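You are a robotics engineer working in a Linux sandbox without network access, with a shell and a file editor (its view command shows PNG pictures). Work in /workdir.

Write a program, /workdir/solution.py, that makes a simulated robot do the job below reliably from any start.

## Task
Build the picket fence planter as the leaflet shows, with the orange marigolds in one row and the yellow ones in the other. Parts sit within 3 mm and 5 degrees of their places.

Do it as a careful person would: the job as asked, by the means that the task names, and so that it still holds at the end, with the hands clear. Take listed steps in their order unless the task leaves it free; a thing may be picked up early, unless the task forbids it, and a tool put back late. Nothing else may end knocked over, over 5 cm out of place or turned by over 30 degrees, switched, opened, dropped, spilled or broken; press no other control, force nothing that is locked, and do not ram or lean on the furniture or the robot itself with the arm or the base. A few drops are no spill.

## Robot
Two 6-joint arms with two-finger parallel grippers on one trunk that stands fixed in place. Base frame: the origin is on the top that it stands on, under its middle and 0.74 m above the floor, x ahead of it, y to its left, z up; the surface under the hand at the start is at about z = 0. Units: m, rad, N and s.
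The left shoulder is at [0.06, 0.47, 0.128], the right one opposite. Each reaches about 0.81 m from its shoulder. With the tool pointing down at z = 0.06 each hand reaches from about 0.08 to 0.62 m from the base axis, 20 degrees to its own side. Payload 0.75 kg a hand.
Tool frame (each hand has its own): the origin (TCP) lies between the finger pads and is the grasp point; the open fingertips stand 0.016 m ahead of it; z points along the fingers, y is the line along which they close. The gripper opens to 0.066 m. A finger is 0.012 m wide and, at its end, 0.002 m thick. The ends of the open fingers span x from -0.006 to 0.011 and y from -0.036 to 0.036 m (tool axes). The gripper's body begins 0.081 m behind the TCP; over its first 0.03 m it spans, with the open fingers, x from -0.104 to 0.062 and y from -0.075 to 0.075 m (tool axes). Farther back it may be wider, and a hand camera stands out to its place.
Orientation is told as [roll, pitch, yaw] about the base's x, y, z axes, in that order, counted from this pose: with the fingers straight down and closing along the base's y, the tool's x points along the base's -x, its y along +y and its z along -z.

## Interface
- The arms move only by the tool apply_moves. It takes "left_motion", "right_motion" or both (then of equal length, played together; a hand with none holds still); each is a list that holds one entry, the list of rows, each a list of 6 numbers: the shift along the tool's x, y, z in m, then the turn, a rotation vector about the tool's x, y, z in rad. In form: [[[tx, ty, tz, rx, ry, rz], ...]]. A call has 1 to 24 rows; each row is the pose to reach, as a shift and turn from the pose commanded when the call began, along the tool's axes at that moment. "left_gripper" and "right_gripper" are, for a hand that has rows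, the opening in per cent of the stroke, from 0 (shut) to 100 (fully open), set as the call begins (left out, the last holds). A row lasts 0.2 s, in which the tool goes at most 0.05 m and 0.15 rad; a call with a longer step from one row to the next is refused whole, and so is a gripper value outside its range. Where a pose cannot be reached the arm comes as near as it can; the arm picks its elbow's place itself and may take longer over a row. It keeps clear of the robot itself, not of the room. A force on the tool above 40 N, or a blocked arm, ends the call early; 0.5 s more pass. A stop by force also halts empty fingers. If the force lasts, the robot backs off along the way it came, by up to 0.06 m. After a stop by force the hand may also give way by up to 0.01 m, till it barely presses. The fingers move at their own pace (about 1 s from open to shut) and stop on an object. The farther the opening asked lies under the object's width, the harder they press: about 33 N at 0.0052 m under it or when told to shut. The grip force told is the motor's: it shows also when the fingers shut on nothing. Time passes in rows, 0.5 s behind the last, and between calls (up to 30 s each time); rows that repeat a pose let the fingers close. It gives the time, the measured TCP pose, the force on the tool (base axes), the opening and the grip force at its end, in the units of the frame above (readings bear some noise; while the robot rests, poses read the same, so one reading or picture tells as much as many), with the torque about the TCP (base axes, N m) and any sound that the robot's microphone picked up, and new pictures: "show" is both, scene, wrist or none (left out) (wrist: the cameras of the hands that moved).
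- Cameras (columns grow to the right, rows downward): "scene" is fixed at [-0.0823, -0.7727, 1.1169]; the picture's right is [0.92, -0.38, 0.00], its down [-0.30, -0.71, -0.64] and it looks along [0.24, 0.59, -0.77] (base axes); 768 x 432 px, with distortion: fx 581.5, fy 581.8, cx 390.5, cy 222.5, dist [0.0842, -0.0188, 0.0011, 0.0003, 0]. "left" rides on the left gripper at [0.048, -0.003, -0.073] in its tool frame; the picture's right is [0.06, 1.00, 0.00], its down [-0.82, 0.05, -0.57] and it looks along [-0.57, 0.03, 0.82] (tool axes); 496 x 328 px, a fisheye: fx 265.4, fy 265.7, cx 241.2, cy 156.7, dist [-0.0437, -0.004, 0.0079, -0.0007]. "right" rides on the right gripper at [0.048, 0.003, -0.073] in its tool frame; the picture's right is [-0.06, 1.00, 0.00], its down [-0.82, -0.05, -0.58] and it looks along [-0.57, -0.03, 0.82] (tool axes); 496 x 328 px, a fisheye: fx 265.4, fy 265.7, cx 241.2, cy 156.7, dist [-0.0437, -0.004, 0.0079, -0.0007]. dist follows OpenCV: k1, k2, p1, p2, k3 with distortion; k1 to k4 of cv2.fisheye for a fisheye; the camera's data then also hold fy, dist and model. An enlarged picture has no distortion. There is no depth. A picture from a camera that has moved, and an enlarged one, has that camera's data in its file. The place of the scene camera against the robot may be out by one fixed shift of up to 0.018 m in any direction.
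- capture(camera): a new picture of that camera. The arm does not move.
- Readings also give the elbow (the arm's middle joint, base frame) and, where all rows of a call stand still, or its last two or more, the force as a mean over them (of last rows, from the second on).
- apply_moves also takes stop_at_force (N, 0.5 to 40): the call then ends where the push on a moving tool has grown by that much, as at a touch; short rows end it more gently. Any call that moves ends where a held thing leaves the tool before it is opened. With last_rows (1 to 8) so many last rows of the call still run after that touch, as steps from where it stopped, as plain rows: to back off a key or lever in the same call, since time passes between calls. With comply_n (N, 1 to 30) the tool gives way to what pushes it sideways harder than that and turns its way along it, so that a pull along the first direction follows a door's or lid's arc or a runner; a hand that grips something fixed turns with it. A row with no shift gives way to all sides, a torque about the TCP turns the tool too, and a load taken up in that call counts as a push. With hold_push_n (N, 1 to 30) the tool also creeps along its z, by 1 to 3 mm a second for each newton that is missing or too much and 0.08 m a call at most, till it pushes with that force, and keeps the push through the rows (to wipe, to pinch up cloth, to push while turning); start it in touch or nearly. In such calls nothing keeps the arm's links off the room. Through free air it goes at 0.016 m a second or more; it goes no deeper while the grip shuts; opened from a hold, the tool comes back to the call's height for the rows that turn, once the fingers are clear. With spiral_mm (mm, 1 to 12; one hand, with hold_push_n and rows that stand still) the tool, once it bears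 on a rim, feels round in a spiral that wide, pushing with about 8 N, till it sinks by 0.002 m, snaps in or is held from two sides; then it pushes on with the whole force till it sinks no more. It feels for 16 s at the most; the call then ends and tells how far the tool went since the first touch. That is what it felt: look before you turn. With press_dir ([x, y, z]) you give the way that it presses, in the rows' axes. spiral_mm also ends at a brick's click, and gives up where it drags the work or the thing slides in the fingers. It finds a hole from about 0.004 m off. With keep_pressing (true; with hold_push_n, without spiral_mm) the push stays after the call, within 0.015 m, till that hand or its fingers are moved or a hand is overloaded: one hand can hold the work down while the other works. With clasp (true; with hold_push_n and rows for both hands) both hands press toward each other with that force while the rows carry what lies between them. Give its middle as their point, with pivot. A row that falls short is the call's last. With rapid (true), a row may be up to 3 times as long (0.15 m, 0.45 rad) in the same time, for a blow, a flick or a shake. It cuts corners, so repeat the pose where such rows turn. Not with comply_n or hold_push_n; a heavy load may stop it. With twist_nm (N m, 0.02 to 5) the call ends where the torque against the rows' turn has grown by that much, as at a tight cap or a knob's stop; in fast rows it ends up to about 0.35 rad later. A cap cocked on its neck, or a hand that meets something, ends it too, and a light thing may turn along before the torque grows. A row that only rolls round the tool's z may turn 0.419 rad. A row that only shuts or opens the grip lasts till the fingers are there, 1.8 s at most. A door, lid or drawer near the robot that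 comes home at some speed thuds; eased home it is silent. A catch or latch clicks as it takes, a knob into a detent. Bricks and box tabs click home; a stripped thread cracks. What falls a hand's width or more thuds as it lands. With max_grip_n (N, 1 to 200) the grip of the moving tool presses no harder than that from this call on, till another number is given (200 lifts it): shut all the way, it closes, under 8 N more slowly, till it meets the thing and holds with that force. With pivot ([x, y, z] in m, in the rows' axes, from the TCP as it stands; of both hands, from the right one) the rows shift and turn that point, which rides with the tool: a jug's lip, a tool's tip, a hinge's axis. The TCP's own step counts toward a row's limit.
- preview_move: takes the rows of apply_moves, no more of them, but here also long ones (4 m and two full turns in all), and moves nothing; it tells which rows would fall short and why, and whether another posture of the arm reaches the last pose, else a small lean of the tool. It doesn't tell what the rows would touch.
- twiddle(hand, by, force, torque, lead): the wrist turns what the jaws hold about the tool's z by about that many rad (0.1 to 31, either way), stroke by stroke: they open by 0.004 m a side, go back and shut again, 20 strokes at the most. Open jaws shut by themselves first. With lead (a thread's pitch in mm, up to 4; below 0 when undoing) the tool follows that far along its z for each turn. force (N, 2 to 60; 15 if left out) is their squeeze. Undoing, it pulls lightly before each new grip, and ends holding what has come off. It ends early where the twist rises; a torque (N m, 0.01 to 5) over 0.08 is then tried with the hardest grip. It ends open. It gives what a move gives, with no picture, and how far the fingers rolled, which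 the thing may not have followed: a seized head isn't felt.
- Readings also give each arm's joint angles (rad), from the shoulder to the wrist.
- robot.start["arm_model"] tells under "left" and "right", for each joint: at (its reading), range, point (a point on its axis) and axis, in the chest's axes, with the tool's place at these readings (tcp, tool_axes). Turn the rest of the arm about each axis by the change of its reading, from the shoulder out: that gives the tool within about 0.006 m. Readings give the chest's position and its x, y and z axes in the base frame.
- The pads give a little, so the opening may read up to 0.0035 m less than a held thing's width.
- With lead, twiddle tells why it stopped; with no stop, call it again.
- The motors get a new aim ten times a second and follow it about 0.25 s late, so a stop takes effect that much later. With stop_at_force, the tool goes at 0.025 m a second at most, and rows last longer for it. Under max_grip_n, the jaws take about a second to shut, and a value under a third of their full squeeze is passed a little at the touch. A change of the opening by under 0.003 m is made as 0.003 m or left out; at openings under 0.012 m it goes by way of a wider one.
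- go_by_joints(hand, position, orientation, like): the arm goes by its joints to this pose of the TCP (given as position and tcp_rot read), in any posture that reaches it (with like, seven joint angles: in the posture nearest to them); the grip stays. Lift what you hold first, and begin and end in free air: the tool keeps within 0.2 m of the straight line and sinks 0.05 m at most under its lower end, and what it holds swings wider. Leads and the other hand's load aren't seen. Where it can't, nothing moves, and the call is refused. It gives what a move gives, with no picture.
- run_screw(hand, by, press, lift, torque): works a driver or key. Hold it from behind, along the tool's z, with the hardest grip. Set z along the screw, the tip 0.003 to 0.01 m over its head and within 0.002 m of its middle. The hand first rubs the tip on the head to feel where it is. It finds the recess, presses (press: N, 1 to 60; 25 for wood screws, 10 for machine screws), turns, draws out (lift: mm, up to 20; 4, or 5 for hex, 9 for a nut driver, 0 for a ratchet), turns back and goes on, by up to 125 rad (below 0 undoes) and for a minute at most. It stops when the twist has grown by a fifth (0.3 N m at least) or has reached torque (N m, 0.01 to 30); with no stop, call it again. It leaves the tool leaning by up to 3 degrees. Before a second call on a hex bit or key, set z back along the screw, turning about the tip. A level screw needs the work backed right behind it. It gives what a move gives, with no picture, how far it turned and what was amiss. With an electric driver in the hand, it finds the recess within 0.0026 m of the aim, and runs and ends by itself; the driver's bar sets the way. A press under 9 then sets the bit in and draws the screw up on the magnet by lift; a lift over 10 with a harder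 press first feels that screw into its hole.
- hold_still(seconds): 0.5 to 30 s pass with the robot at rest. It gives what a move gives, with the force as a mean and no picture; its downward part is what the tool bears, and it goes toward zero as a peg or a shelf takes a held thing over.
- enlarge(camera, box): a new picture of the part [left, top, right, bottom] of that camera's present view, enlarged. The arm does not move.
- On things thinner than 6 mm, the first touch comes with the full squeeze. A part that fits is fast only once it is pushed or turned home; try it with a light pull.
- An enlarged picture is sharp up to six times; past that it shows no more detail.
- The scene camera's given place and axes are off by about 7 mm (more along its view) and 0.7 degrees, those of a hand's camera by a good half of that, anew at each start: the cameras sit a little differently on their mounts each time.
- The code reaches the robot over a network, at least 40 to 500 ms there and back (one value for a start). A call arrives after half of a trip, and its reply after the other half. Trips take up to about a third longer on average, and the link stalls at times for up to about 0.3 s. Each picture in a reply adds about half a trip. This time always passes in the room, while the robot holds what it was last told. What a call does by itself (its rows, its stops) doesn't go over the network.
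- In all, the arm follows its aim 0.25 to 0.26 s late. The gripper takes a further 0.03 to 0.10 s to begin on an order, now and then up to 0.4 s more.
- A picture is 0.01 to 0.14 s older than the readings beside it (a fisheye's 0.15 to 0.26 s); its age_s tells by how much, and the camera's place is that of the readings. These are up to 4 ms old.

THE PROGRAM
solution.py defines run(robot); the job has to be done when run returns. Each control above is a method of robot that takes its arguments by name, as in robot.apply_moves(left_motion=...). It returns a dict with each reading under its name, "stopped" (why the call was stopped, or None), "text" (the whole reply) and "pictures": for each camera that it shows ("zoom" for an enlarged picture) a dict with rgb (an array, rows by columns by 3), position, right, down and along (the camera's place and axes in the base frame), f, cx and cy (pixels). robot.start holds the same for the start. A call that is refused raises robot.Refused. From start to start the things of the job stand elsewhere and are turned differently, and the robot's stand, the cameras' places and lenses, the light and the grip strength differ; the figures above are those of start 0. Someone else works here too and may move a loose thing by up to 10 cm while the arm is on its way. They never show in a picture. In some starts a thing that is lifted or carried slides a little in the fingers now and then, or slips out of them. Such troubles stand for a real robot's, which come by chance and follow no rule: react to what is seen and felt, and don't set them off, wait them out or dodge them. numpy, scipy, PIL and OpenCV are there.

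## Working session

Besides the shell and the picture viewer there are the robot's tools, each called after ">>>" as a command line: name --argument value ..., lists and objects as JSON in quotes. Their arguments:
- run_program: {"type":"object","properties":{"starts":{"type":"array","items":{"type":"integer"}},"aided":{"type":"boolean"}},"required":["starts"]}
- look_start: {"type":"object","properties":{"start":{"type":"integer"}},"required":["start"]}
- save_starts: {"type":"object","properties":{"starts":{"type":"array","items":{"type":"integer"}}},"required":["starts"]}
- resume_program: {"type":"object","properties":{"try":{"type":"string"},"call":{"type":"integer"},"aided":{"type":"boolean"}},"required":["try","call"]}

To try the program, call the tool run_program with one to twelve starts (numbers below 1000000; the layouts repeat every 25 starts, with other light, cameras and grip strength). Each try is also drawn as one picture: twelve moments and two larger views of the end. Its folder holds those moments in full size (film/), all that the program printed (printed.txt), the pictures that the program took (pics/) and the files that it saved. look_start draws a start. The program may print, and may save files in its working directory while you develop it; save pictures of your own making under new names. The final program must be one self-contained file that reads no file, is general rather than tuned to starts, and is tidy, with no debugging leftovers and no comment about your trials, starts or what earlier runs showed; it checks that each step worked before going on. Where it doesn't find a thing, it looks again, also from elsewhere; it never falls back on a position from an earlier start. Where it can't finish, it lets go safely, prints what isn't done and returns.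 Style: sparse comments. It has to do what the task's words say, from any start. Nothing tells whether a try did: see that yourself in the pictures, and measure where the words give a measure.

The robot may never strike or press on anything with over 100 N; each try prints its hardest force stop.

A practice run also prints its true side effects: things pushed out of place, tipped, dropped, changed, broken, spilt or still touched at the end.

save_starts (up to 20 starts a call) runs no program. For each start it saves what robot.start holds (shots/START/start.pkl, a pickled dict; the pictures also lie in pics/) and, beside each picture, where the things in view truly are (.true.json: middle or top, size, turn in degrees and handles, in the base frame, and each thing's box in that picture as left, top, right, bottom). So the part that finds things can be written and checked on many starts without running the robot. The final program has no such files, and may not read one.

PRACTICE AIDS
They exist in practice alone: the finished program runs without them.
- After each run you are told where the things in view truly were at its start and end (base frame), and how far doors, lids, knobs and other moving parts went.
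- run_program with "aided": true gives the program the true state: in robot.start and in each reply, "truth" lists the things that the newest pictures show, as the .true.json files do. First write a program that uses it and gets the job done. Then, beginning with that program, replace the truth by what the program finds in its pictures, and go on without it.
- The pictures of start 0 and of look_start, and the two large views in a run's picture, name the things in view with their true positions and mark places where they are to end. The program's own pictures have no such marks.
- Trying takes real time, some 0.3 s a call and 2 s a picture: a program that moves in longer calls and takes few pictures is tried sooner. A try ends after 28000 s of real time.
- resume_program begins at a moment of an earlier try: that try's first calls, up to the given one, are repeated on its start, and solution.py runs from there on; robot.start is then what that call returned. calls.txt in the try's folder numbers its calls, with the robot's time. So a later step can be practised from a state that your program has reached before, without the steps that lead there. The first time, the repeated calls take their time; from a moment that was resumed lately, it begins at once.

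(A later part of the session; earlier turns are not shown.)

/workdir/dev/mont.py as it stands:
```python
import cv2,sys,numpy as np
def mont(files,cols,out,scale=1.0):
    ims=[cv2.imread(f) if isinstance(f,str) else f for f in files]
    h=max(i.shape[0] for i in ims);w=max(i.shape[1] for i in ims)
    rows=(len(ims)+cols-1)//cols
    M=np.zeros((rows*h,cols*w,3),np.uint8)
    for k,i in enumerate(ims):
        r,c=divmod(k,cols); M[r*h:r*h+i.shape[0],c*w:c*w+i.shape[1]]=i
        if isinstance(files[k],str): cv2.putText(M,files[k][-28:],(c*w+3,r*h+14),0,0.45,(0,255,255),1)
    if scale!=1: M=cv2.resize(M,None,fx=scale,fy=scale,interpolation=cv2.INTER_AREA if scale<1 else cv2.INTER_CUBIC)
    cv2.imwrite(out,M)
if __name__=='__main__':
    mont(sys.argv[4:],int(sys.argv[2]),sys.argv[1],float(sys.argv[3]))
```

View /workdir/pics/m.png

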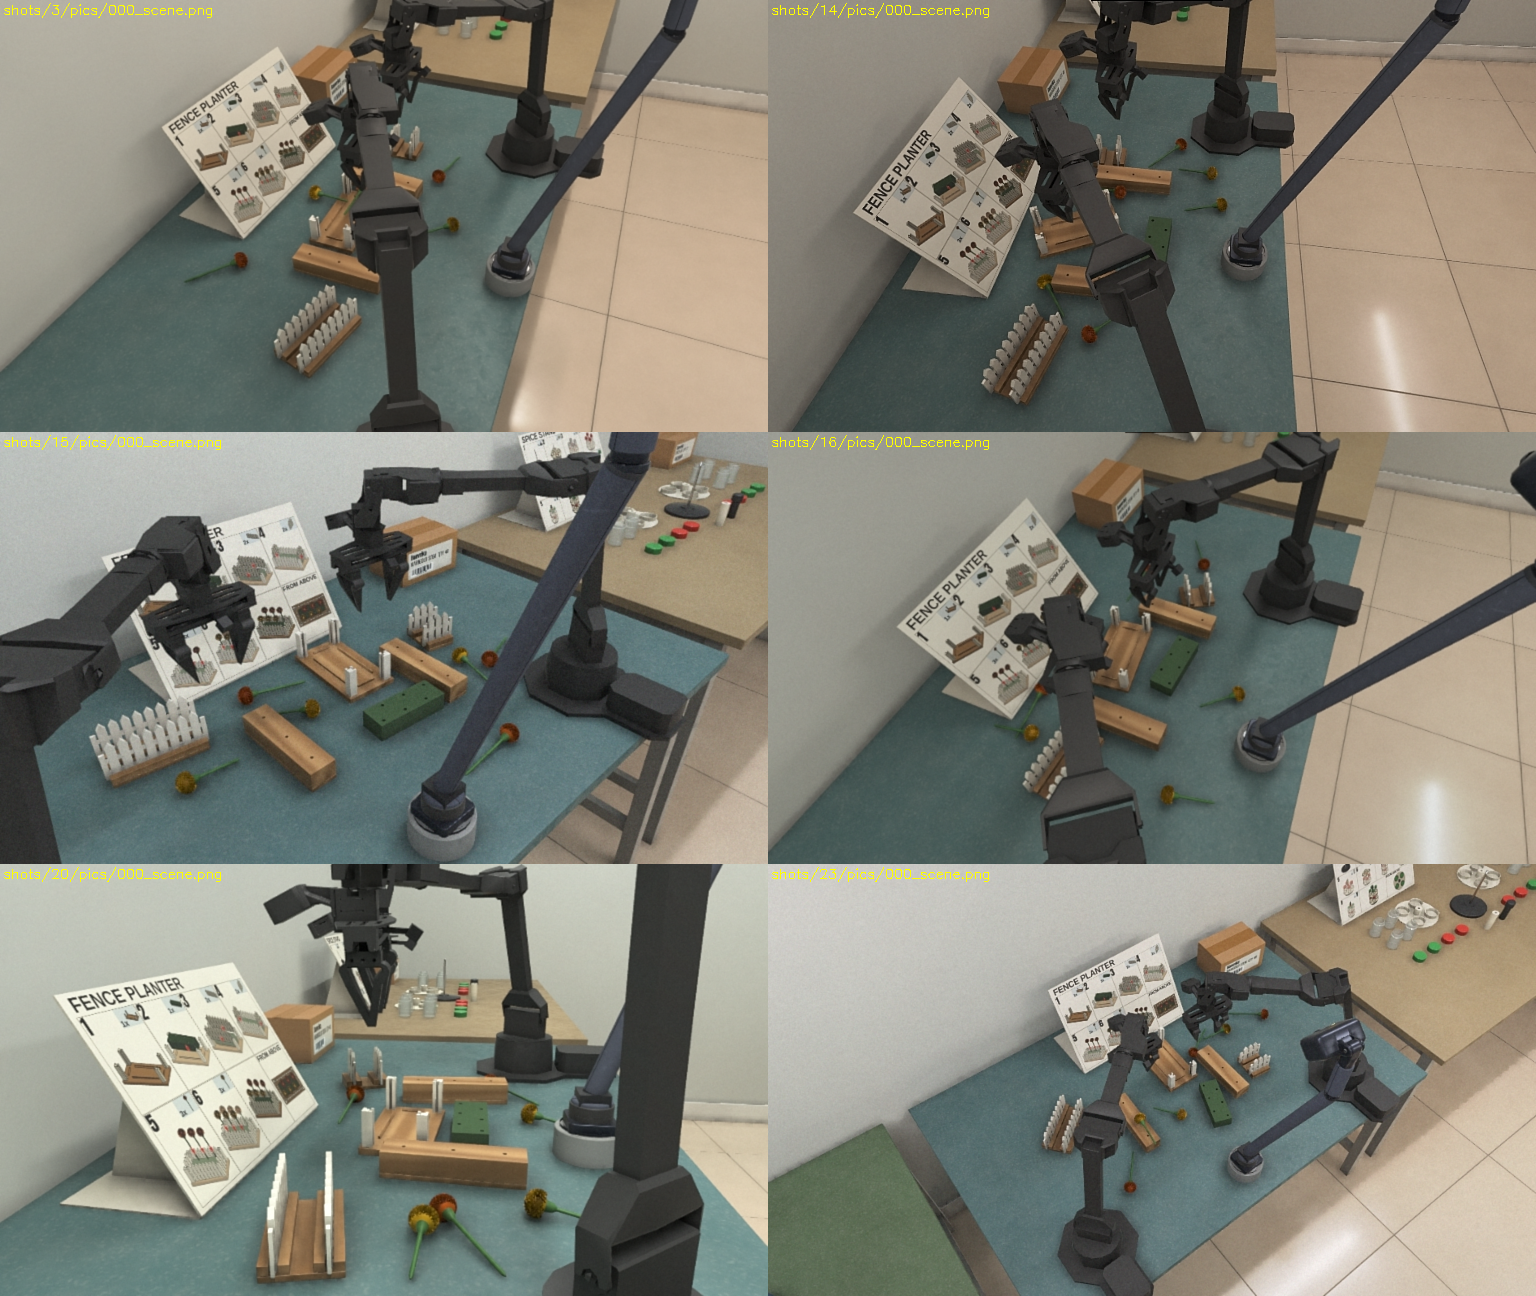

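```bash
cd /workdir; ls runs/004_start0 runs/004_start0/pics; cat runs/004_start0/printed.txt | cut -c1-900 | head -8; cat runs/004_start0/calls.txt
```

```text
runs/004_start0:
calls.txt
film
film.png
pics
printed.txt
solution.py

runs/004_start0/pics:
000_left.json
000_left.png
000_right.json
000_right.png
000_scene.json
000_scene.png
001_zoom.json
001_zoom.png
002_zoom.json
002_zoom.png
003_zoom.json
003_zoom.png
004_zoom.json
004_zoom.png
005_zoom.json
005_zoom.png
006_zoom.json
006_zoom.png
['Refused', '__class__', '__copy__', '__deepcopy__', '__delattr__', '__dict__', '__dir__', '__doc__', '__eq__', '__firstlineno__', '__format__', '__ge__', '__getattr__', '__getattribute__', '__getstate__', '__gt__', '__hash__', '__init__', '__init_subclass__', '__le__', '__lt__', '__module__', '__ne__', '__new__', '__reduce__', '__reduce_ex__', '__repr__', '__setattr__', '__sizeof__', '__static_attributes__', '__str__', '__subclasshook__', '__weakref__', '_answer', '_n', 'start']
dict_keys(['stopped', 'text', '1.86 times; it has an f, cx and cy of its own', 'truth', 'pictures']) 1.86 times; it has an f, cx and cy of its own
{'position': array([-0.0823, -0.7727,  1.1169]), 'right': array([ 0.9237, -0.3832,  0.    ]), 'down': array([-0.2958, -0.7128, -0.6359]), 'along': array([ 0.2437,  0.5874, -0.7718]), 'f': 1083.2, 'cx': 61.9, 'cy': 291.3, 'age_s': 0.102, 'rgb': (435, 768, 3)}
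{'position': array([ 0.2974, -0.0799,  0.3167]), 'right': array([ 0.0583,  0.9983, -0.0094]), 'down': array([ 0.8216, -0.0427,  0.5684]), 'along': array([ 0.567 , -0.0409, -0.8227]), 'f': 306.0, 'cx': 227.4, 'cy': 114.4, 'age_s': 0.198, 'rgb': (496, 496, 3)}
dict_keys(['stopped', 'text', '2.40 times; it has an f, cx and cy of its own', 'truth', 'pictures']) 2.40 times; it has an f, cx and cy of its own
[{'name': 'planter base', 'centre': [0.284, -0.042, 0.035], 'size': [0.2, 0.11, 0.07], 'yaw': -86.0, 'tilt': 0, 'foot_top_z': [0.0, 0.07]}, {'name': 'stem block', 'centre': [0.423, -0.112, 0.018], 'size': [0.15, 0.056, 0.036], 'yaw': -125.0, 'tilt': 0, 'foot_top_z': [0.0, 0.036]}, {'name': 'long fence panel', 'centre': [0.17, 0.284, 0.043], 'size': [0.167, 0.007, 0.07], 'yaw': -78.0, 'tilt': 0, 'foot_top_z': [0.008, 0.078]}, {'name': 'long fence panel', 'centre': [0.225, 0.295, 0.043], 'size': [0.167, 0.007, 0.07], 'yaw': -78.0, 'tilt': 0, 'foot_top_z': [0.008, 0.078]}, {'name': 'short fence panel', 'centre': [0.302, -0.362, 0.043], 'size': [0.077, 0.007, 0.07], 'yaw': -99.0, 'tilt': 0, 'foot_top_z': [0.008, 0.078]}, {'name': 'short fence panel', 'centre': [0.357, -0.371, 0.043], 'size': [0.077, 0.007, 0.07], 'yaw': -99.0, 'tilt': 0, 'foot_top_z': [0.008, 0.078]}, {'name': 'plastic marig
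1 0.1 s enlarge
2 0.4 s enlarge
3 0.6 s enlarge
4 0.9 s enlarge
5 1.2 s enlarge
6 1.4 s enlarge
```

View /workdir/runs/004_start0/film.png

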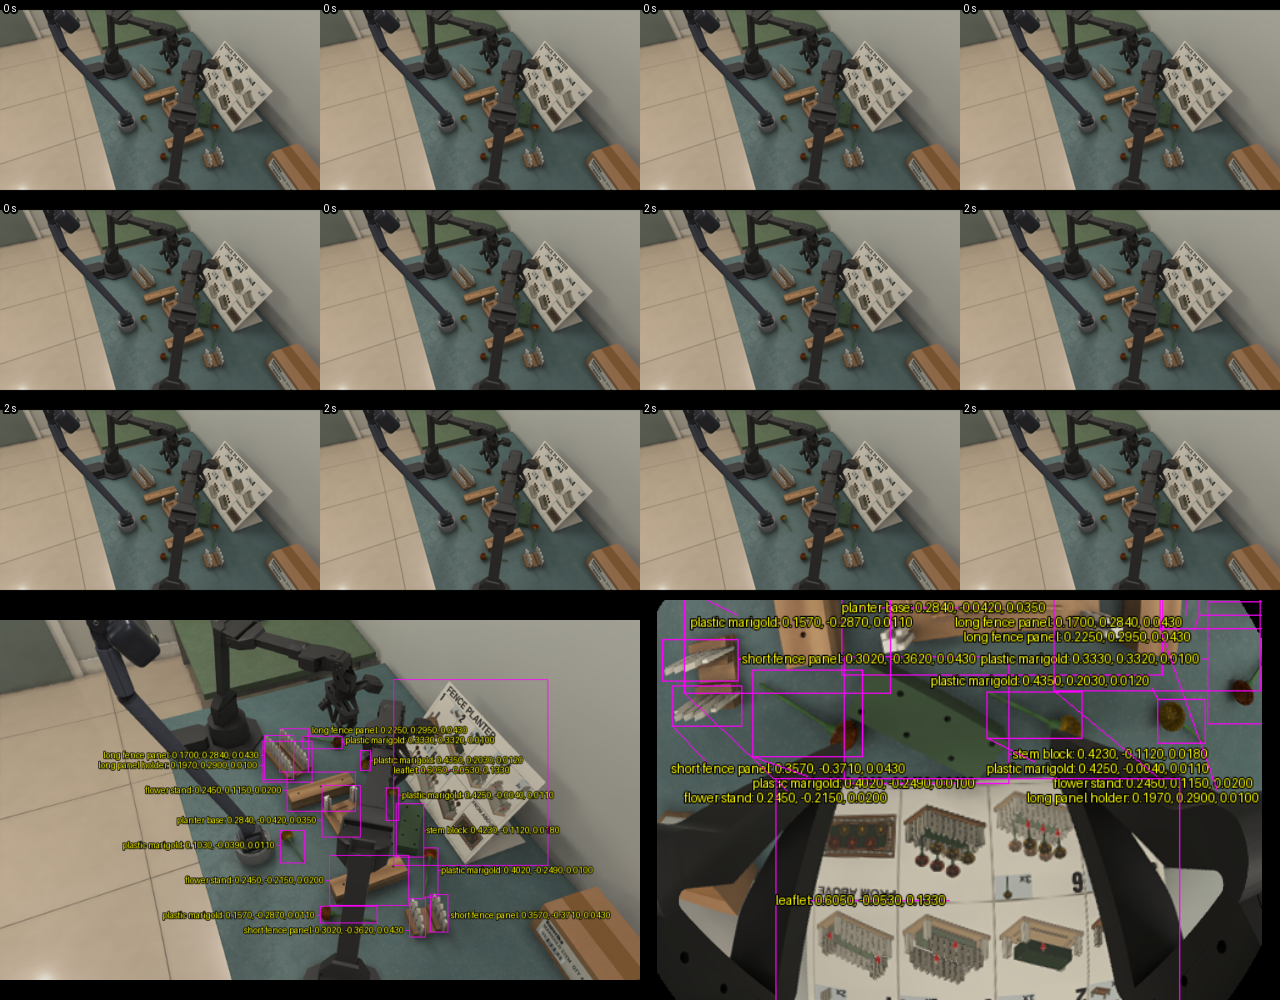

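```bash
cd /workdir; python3 -c "
import cv2,sys
sys.path.insert(0,'dev')
from mont import mont
d='runs/004_start0/pics/'
ims=[cv2.rotate(cv2.imread(d+f'00{i}_zoom.png'),cv2.ROTATE_180) for i in (6,5,4,3)]
print([i.shape for i in ims])
mont(ims,2,'pics/m.png',1.5)
"; cat runs/004_start0/pics/00[3-6]_zoom.json
```

```text
[(496, 496, 3), (496, 496, 3), (496, 496, 3), (496, 496, 3)]
{"position": [0.2975, -0.0798, 0.3167], "right": [0.0583, 0.9983, -0.0092], "down": [0.8215, -0.0428, 0.5685], "along": [0.5672, -0.0407, -0.8226], "f": 775.9, "cx": 407.0, "cy": 102.0, "age_s": 0.19}{"position": [0.2975, -0.0798, 0.3166], "right": [0.0583, 0.9983, -0.0093], "down": [0.8216, -0.0427, 0.5685], "along": [0.5671, -0.0408, -0.8226], "f": 746.7, "cx": 33.0, "cy": 103.0, "age_s": 0.183}{"position": [0.2974, -0.0798, 0.3166], "right": [0.0583, 0.9983, -0.0094], "down": [0.8216, -0.0427, 0.5685], "along": [0.5671, -0.0409, -0.8226], "f": 668.5, "cx": 408.4, "cy": -133.2, "age_s": 0.176}{"position": [0.2974, -0.0798, 0.3166], "right": [0.0583, 0.9983, -0.0095], "down": [0.8216, -0.0426, 0.5684], "along": [0.567, -0.0409, -0.8226], "f": 637.8, "cx": 32.0, "cy": -126.2, "age_s": 0.178}
```

View /workdir/pics/m.png

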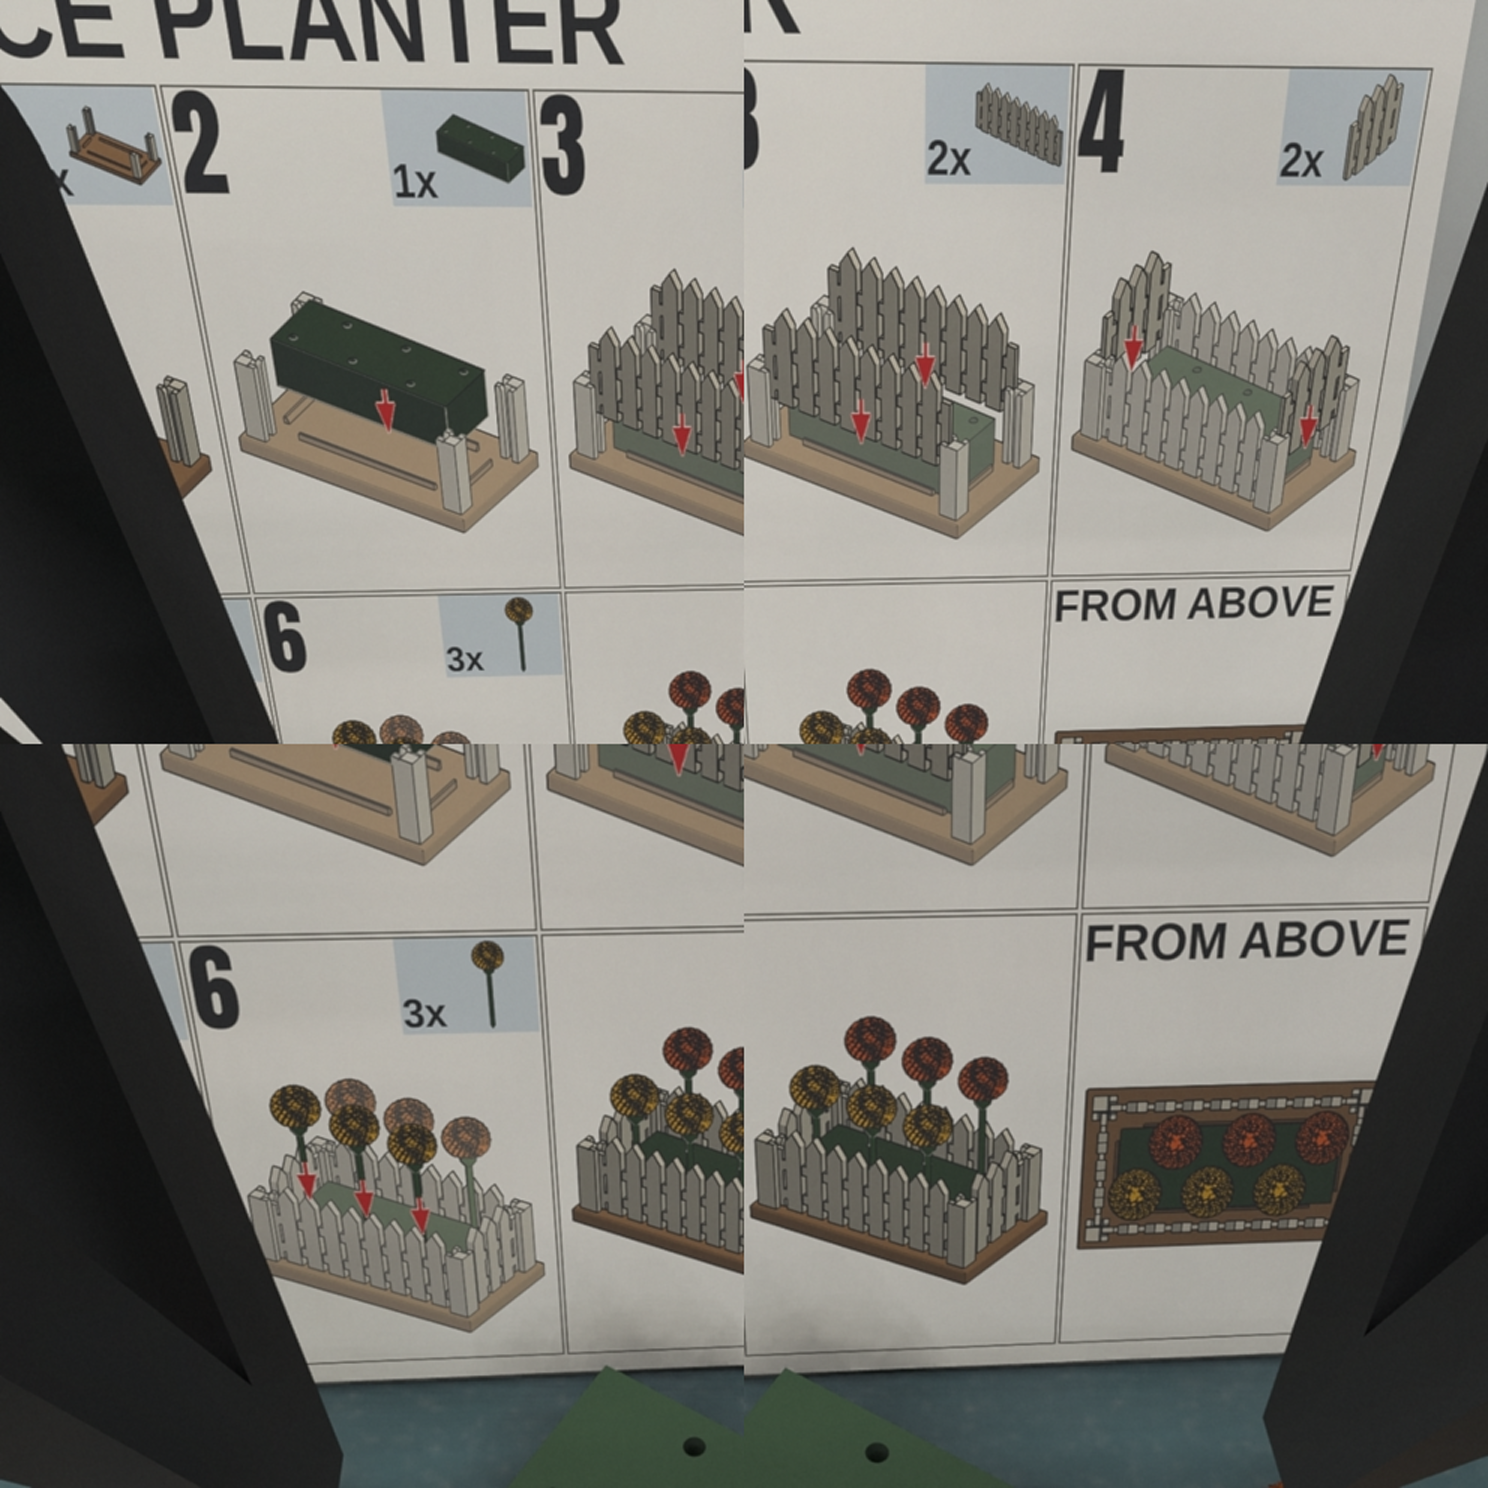

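View /workdir/runs/004_start0/pics/001_zoom.png

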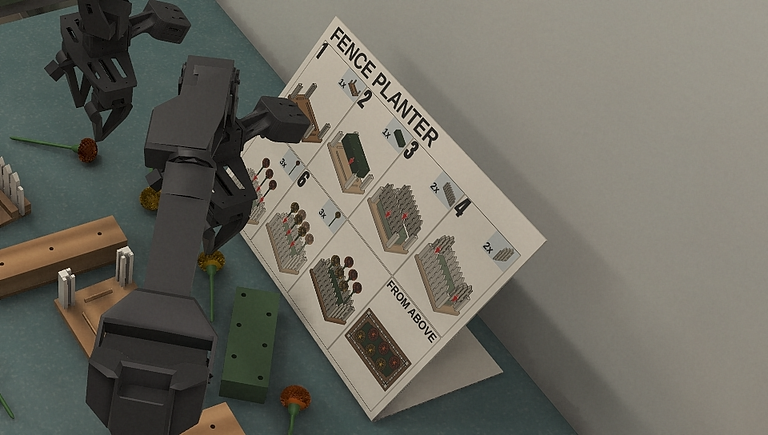

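```bash
cd /workdir; cat > dev/lay.py <<'E'
import json,sys,glob,pickle,cv2,numpy as np
sys.path.insert(0,'dev')
from mont import mont
def truth(s):
    th={}
    for c in ['scene','left','right']:
        for t in json.load(open(f'/workdir/shots/{s}/pics/000_{c}.true.json'))['things']:
            th[(t['name'],tuple(t['centre']))]=t
    return list(th.values())
if __name__=='__main__':
  ims=[]
  S=300
  def px(p): return (int((0.6-p[1])*S),int((0.85-p[0])*S))
  for s in range(25):
    im=np.full((280,360,3),60,np.uint8)
    n=0;odd=[]
    T=truth(s)
    for t in sorted(T,key=lambda t:'mari' in t['name']):
        c=np.array(t['centre'][:2]);a=np.radians(t['yaw']);u=np.array([np.cos(a),np.sin(a)]);v=np.array([-u[1],u[0]])
        if 'mari' in t['name']:
            n+=1
            L=t['size'][2];col=(0,120,255) if L>0.12 else (0,255,255)
            cv2.circle(im,px(c),int(0.012*S),col,-1)
            if abs(t['tilt']-82.5)>1: cv2.circle(im,px(c),9,(0,0,255),1); odd.append((t['tilt'],t['centre'][2]))
        else:
            col={'planter base':(80,160,220),'stem block':(0,200,0),'leaflet':(255,200,200)}.get(t['name'],(255,255,255) if 'fence' in t['name'] else (60,100,150))
            P=[px(c+u*i*t['size'][0]/2+v*j*t['size'][1]/2) for i,j in((1,1),(1,-1),(-1,-1),(-1,1))]
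            cv2.polylines(im,[np.array(P)],True,col,1)
            if t['tilt']>0 or (t['foot_top_z'][0]>0.001 and 'fence' not in t['name']): odd.append((t['name'],t['tilt'],t['foot_top_z']))
    for p in ((0.06,0.47),(0.06,-0.47),(0,0)): cv2.circle(im,px(p),12,(0,0,0),-1)
    cv2.putText(im,str(s),(5,20),0,0.6,(255,255,255),1); cv2.rectangle(im,(0,0),(359,279),(0,0,0))
    ims.append(im); print(s,len(T),n,odd,[(t['centre'][:2],t['yaw']) for t in T if t['name'] in('leaflet','planter base')])
  mont(ims,5,'pics/m.png')
  print({(t['name'],tuple(t['size'])) for s in range(25) for t in truth(s)})
E
python3 dev/lay.py; pip list 2>/dev/null | head -40; which gcc g++ cc
```

```text
0 16 6 [] [([0.284, -0.042], -86.0), ([0.605, -0.053], -90.0)]
1 16 6 [(54, 0.033)] [([0.454, -0.055], 44.0)]
2 16 6 [] [([0.398, -0.065], 131.0)]
3 16 6 [(92, 0.018), (94, 0.02), (95, 0.023)] [([0.4, -0.05], -90.0)]
4 16 6 [] [([0.389, -0.158], -86.0)]
5 16 6 [] [([0.298, -0.054], -77.0), ([0.594, 0.038], -90.0)]
6 16 6 [] [([0.438, -0.058], 7.0)]
7 16 6 [] [([0.461, -0.051], -122.0)]
8 16 6 [] [([0.426, -0.001], 155.0)]
9 16 6 [(151, 0.091)] [([0.347, 0.012], -89.0)]
10 16 6 [] [([0.435, -0.122], 155.0)]
11 16 6 [] [([0.35, 0.0], -90.0)]
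12 16 6 [(89, 0.016)] [([0.4, -0.15], -90.0)]
13 16 6 [(91, 0.018)] [([0.313, -0.066], -90.0), ([0.599, -0.05], -90.0)]
14 16 6 [] [([0.404, -0.039], -153.0)]
15 16 6 [] [([0.423, -0.162], -3.0)]
16 16 6 [] [([0.384, -0.107], 97.0)]
17 16 6 [] [([0.44, -0.046], -134.0)]
18 16 6 [] [([0.436, -0.074], 174.0)]
19 16 6 [] [([0.408, -0.088], 144.0)]
20 16 6 [] [([0.282, -0.049], -94.0)]
21 16 6 [] [([0.406, -0.017], 178.0)]
22 16 6 [] [([0.359, -0.012], -100.0)]
23 16 6 [] [([0.438, -0.046], 179.0)]
24 16 6 [(76, 0.018)] [([0.329, -0.146], 134.0), ([0.565, -0.152], -87.0)]
{('planter base', (0.2, 0.11, 0.07)), ('stem block', (0.15, 0.056, 0.036)), ('long fence panel', (0.167, 0.007, 0.07)), ('short panel holder', (0.067, 0.088, 0.02)), ('flower stand', (0.2, 0.05, 0.04)), ('long panel holder', (0.157, 0.088, 0.02)), ('plastic marigold', (0.036, 0.036, 0.11)), ('short fence panel', (0.077, 0.007, 0.07)), ('leaflet', (0.42, 0.193, 0.265)), ('plastic marigold', (0.036, 0.036, 0.14))}which: no gcc in (/usr/local/sbin:/usr/local/bin:/usr/sbin:/usr/bin:/sbin:/bin)
which: no g++ in (/usr/local/sbin:/usr/local/bin:/usr/sbin:/usr/bin:/sbin:/bin)
which: no cc in (/usr/local/sbin:/usr/local/bin:/usr/sbin:/usr/bin:/sbin:/bin)
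```

View /workdir/pics/m.png

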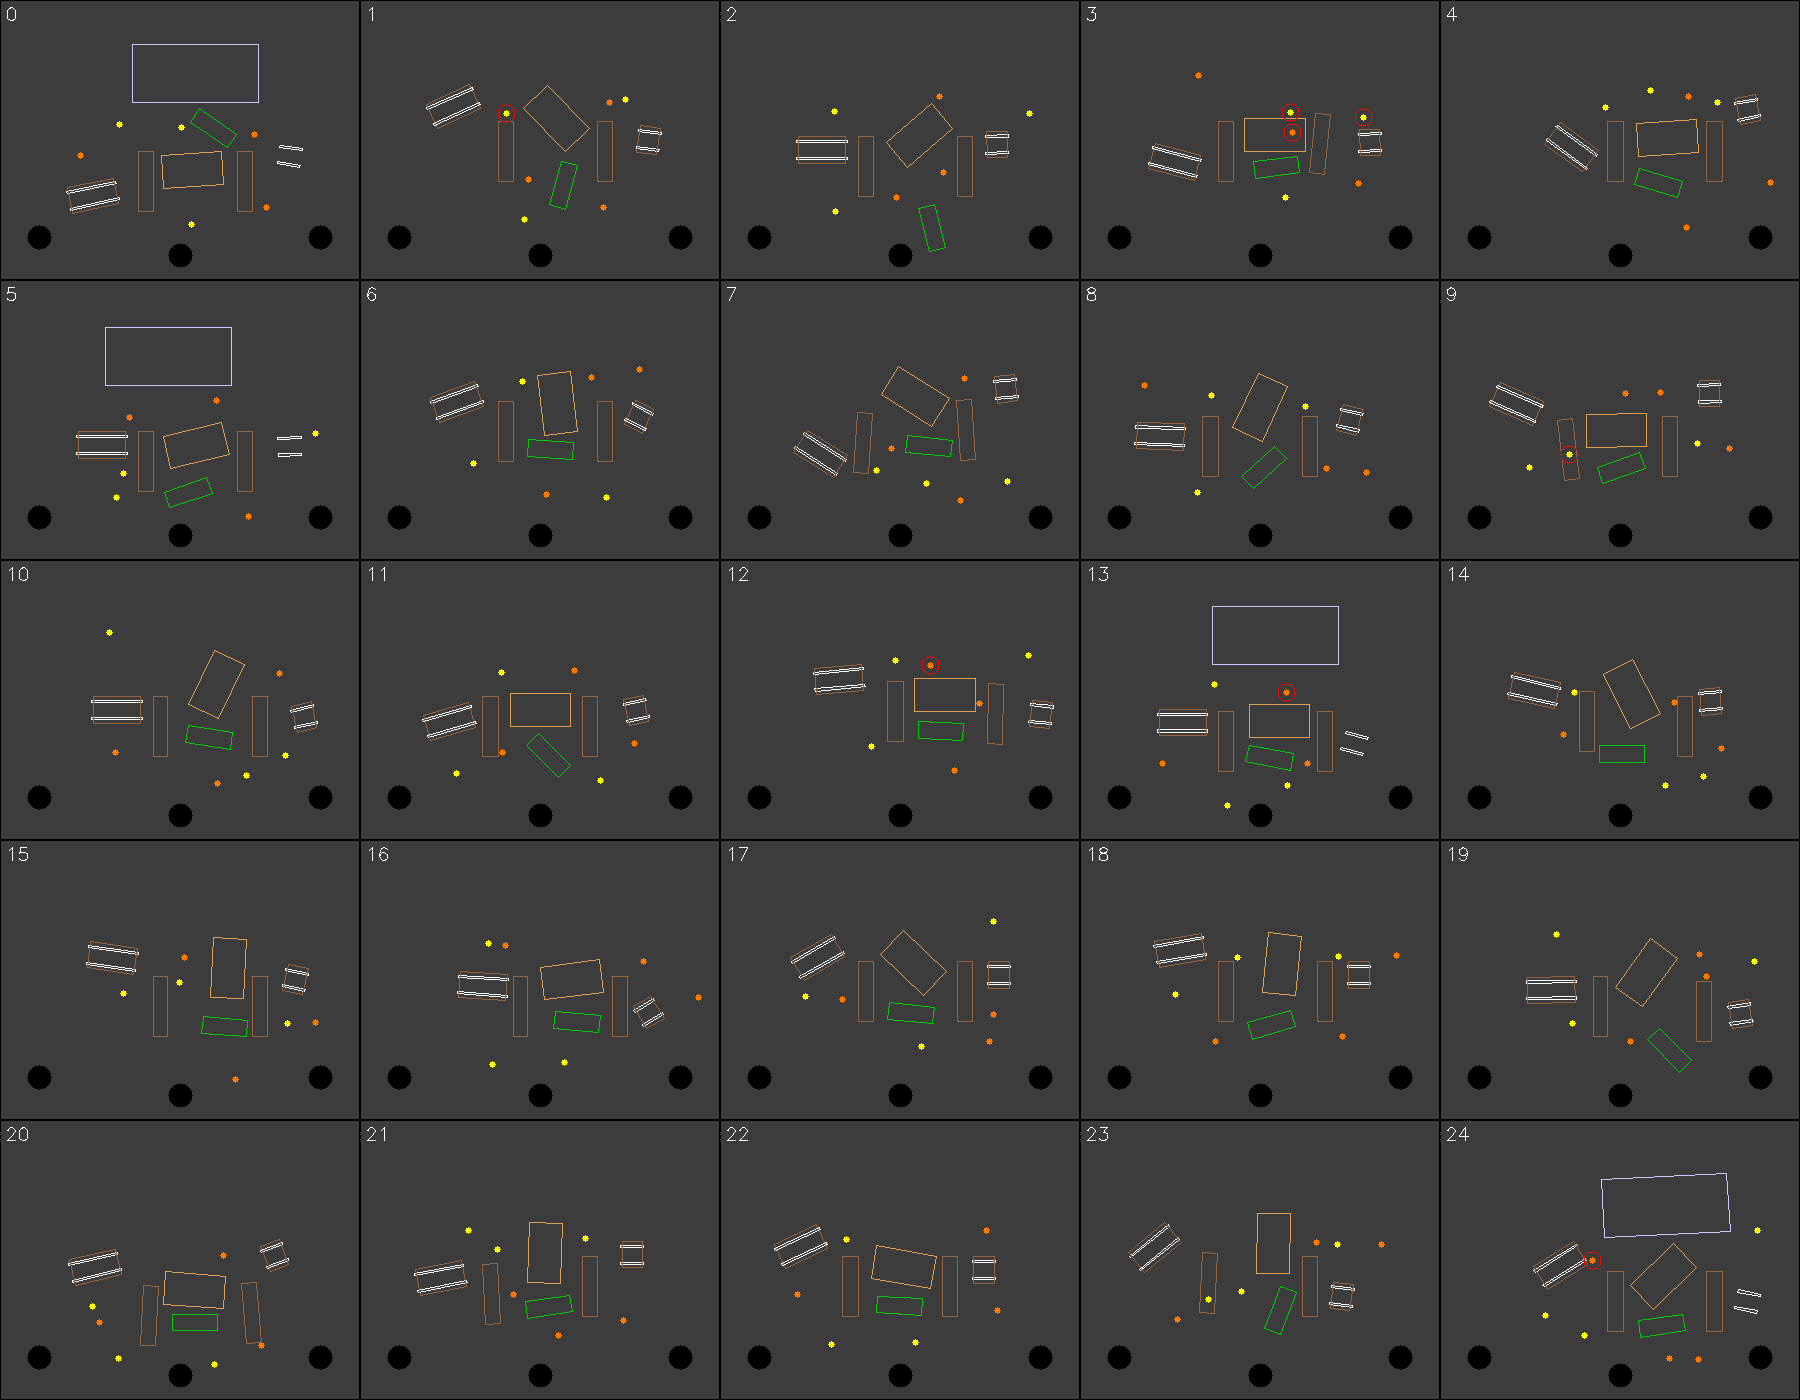

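```bash
cd /workdir
cat > solution.py <<'E'
import numpy as np, cv2, pickle, time
from scipy.spatial.transform import Rotation as Ro
R0=np.diag([-1.,1,-1])
def run(robot):
    log=[]; st={'r':robot.start}
    h='right'
    def pose():
        r=st['r']; return np.array(r[h+'_position']), Ro.from_euler('xyz',r[h+'_tcp_rot']).as_matrix()@R0
    def mv(rows,tag,**k):
        t=time.time()
        rows=[list(R0@np.array(d[:3],float))+[0,0,0] for d in rows]
        r=robot.apply_moves(**{h+'_motion':[rows]},**k); st['r']=r
        print(tag,r['t'],r[h+'_position'],r[h+'_tcp_rot'],r[h+'_wrist_force'],r[h+'_joint angles'],r['stopped'],round(time.time()-t,2))
        return r
    r=mv([[0,0,0]],'still'); print(r['text'])
    mv([[0,-0.02*k,-0.02*k] for k in range(1,5)],'big')
    for i in range(3): mv([[0,0,0]]*3,'still')
    mv([[0,0,0]]*24,'still')
    for ax in range(3):
        for sg in (1,-1,-1,1):
            for i in range(5):
                d=np.zeros(3); d[ax]=sg*0.002
                mv([d],f'{ax} {sg}')
    for rep in range(2):
      for d0 in ([0.03,0,0],[-0.03,0,0],[0,0.03,0],[0,-0.03,0],[0,0,0.03],[0,0,-0.03]):
        d0=np.array(d0)
        mv([d0,d0,d0/2,d0*0],f'from {d0}')
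        if rep:
            mv([np.array([1,0,1])*0.012*(1-k/10)*(-1)**k for k in range(11) for _ in range(2)],'dither')
    r=robot.preview_move(right_motion=[[[0,0,0.05,0,0,0],[-0.6,0,0.05,0,0,0]]]); print(r)
    r=robot.hold_still(seconds=1); print(r['text'])
    r=robot.go_by_joints(hand='right',position=[0.3,-0.3,0.25],orientation=[0,0,0.5]); print(r['text'])
    r=robot.apply_moves(right_motion=[[[0]*6]],right_gripper=0); print(r['text'])
    r=robot.capture(camera='right'); print(r['text'])
E
```

```text
(no output)
```

>>> run_program --starts '[0]'

```text
start 0: the program ran to its end; ended at 118 s after 89 calls; force stops 0; side effects: none; picture: runs/005_start0/film.png
truly, at the start (base frame, m): planter base middle [0.284, -0.042, 0.035], turned -86.0 degrees; stem block middle [0.423, -0.112, 0.018], turned -125.0 degrees; long fence panel middle [0.17, 0.284, 0.043], turned -78.0 degrees; long fence panel middle [0.225, 0.295, 0.043], turned -78.0 degrees; short fence panel middle [0.302, -0.362, 0.043], turned -99.0 degrees; short fence panel middle [0.357, -0.371, 0.043], turned -99.0 degrees; plastic marigold middle [0.435, 0.203, 0.012], turned -24.0 degrees; plastic marigold middle [0.333, 0.332, 0.01], turned 48.0 degrees; plastic marigold middle [0.425, -0.004, 0.011], turned 156.0 degrees; plastic marigold middle [0.157, -0.287, 0.011], turned -119.0 degrees; plastic marigold middle [0.103, -0.039, 0.011], turned -169.0 degrees; plastic marigold middle [0.402, -0.249, 0.01], turned 142.0 degrees; flower stand middle [0.245, 0.115, 0.02], turned 0.0 degrees; flower stand middle [0.245, -0.215, 0.02], turned 0.0 degrees; long panel holder middle [0.197, 0.29, 0.01], turned -78.0 degrees; leaflet middle [0.605, -0.053, 0.133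], turned -90.0 degrees
truly, at the end (base frame, m): planter base middle [0.284, -0.042, 0.035], turned -86.0 degrees; stem block middle [0.423, -0.112, 0.018], turned -125.0 degrees; long fence panel middle [0.17, 0.284, 0.043], turned -78.0 degrees; long fence panel middle [0.225, 0.295, 0.043], turned -78.0 degrees; short fence panel middle [0.302, -0.362, 0.043], turned -99.0 degrees; short fence panel middle [0.357, -0.371, 0.043], turned -99.0 degrees; plastic marigold middle [0.435, 0.203, 0.012], turned -24.0 degrees; plastic marigold middle [0.333, 0.332, 0.01], turned 48.0 degrees; plastic marigold middle [0.425, -0.004, 0.011], turned 156.0 degrees; plastic marigold middle [0.157, -0.287, 0.011], turned -119.0 degrees; plastic marigold middle [0.103, -0.039, 0.011], turned -169.0 degrees; plastic marigold middle [0.402, -0.249, 0.01], turned 142.0 degrees; flower stand middle [0.245, 0.115, 0.02], turned 0.0 degrees; flower stand middle [0.245, -0.215, 0.02], turned 0.0 degrees; short panel holder middle [0.33, -0.366, 0.01], turned -99.0 degrees; long panel holder middle [0.197, 0.29, 0.01], turned -78.0 degrees
re)', 'right hand would fall short': 'row 2 (row 2: the arm is stretched; short by 0.396 m and 0.0 rad; no clear posture reaches the last pose from here)', 'pictures': {}}
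t: 114.8
left_position: [0.3191, 0.1545, 0.2202]
left_tcp_rot: [0.01, 0.007, 0.0]
left_wrist_force: [0.5, -0.6, 0.8]
left_mean force: [-0.18, 0.07, -0.09]
left_moment: [-0.01, -0.01, -0.03]
left_finger_gap: 0.066
left_finger_force: 0.1
left_joint angles: [0.883, 0.175, 0.0, 1.372, 0.0, 1.607, 0.881]
left_elbow: [0.1301, 0.3838, 0.413]
right_position: [0.3436, -0.1648, 0.163]
right_tcp_rot: [-0.011, 0.012, 0.002]
right_wrist_force: [2.1, 2.8, 1.5]
right_mean force: [2.56, 2.46, 1.62]
right_moment: [-0.13, 0.14, 0.01]
right_finger_gap: 0.066
right_finger_force: 0.1
right_joint angles: [0.82, 0.22, 0.0, 1.503, 0.002, 1.436, 0.819]
right_elbow: [0.144, -0.38, 0.408]
chest position: [0.0001, 0.0001, 0.1279]
chest axes: [[1.0, 0.0, 0.0], [0.0, 1.0, 0.0], [0.0, 0.0, 1.0]]
t: 116.2
left_position: [0.3191, 0.1545, 0.2202]
left_tcp_rot: [0.01, 0.007, 0.0]
left_wrist_force: [0.6, 0.2, -1.0]
left_moment: [0.01, 0.04, 0.01]
left_finger_gap: 0.066
left_finger_force: 0.1
left_joint angles: [0.883, 0.175, 0.0, 1.372, 0.0, 1.607, 0.881]
left_elbow: [0.1301, 0.3838, 0.413]
right_position: [0.3041, -0.2965, 0.2422]
right_tcp_rot: [-0.002, 0.022, 0.495]
right_wrist_force: [5.7, 4.7, 1.7]
right_moment: [0.12, -0.2, -0.03]
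right_finger_gap: 0.066
right_finger_force: 0.0
right_joint angles: [0.618, -0.183, 0.0, 1.726, 0.002, 1.62, 0.122]
right_elbow: [0.063, -0.4681, 0.4341]
chest position: [0.0001, 0.0001, 0.1279]
chest axes: [[1.0, 0.0, 0.0], [0.0, 1.0, 0.0], [0.0, 0.0, 1.0]]
t: 117.9
left_position: [0.3191, 0.1545, 0.2202]
left_tcp_rot: [0.01, 0.007, 0.0]
left_wrist_force: [-0.3, -0.9, 0.6]
left_mean force: [0.2, -0.04, -0.21]
left_moment: [-0.01, 0.0, -0.02]
left_finger_gap: 0.066
left_finger_force: 0.1
left_joint angles: [0.883, 0.175, 0.0, 1.372, 0.0, 1.607, 0.881]
left_elbow: [0.1301, 0.3838, 0.413]
right_position: [0.3024, -0.2984, 0.2417]
right_tcp_rot: [-0.004, 0.026, 0.501]
right_wrist_force: [5.8, 4.5, 1.7]
right_mean force: [6.14, 4.3, 2.8]
right_moment: [-0.01, 0.01, 0.02]
right_finger_gap: 0.0
right_finger_force: 25.1
right_joint angles: [0.616, -0.188, 0.0, 1.735, -0.002, 1.623, 0.115]
right_elbow: [0.062, -0.469, 0.434]
right joints allow a turn about the tool's z of: [2.793, -3.142]
chest position: [0.0001, 0.0001, 0.1279]
chest axes: [[1.0, 0.0, 0.0], [0.0, 1.0, 0.0], [0.0, 0.0, 1.0]]
taken
```

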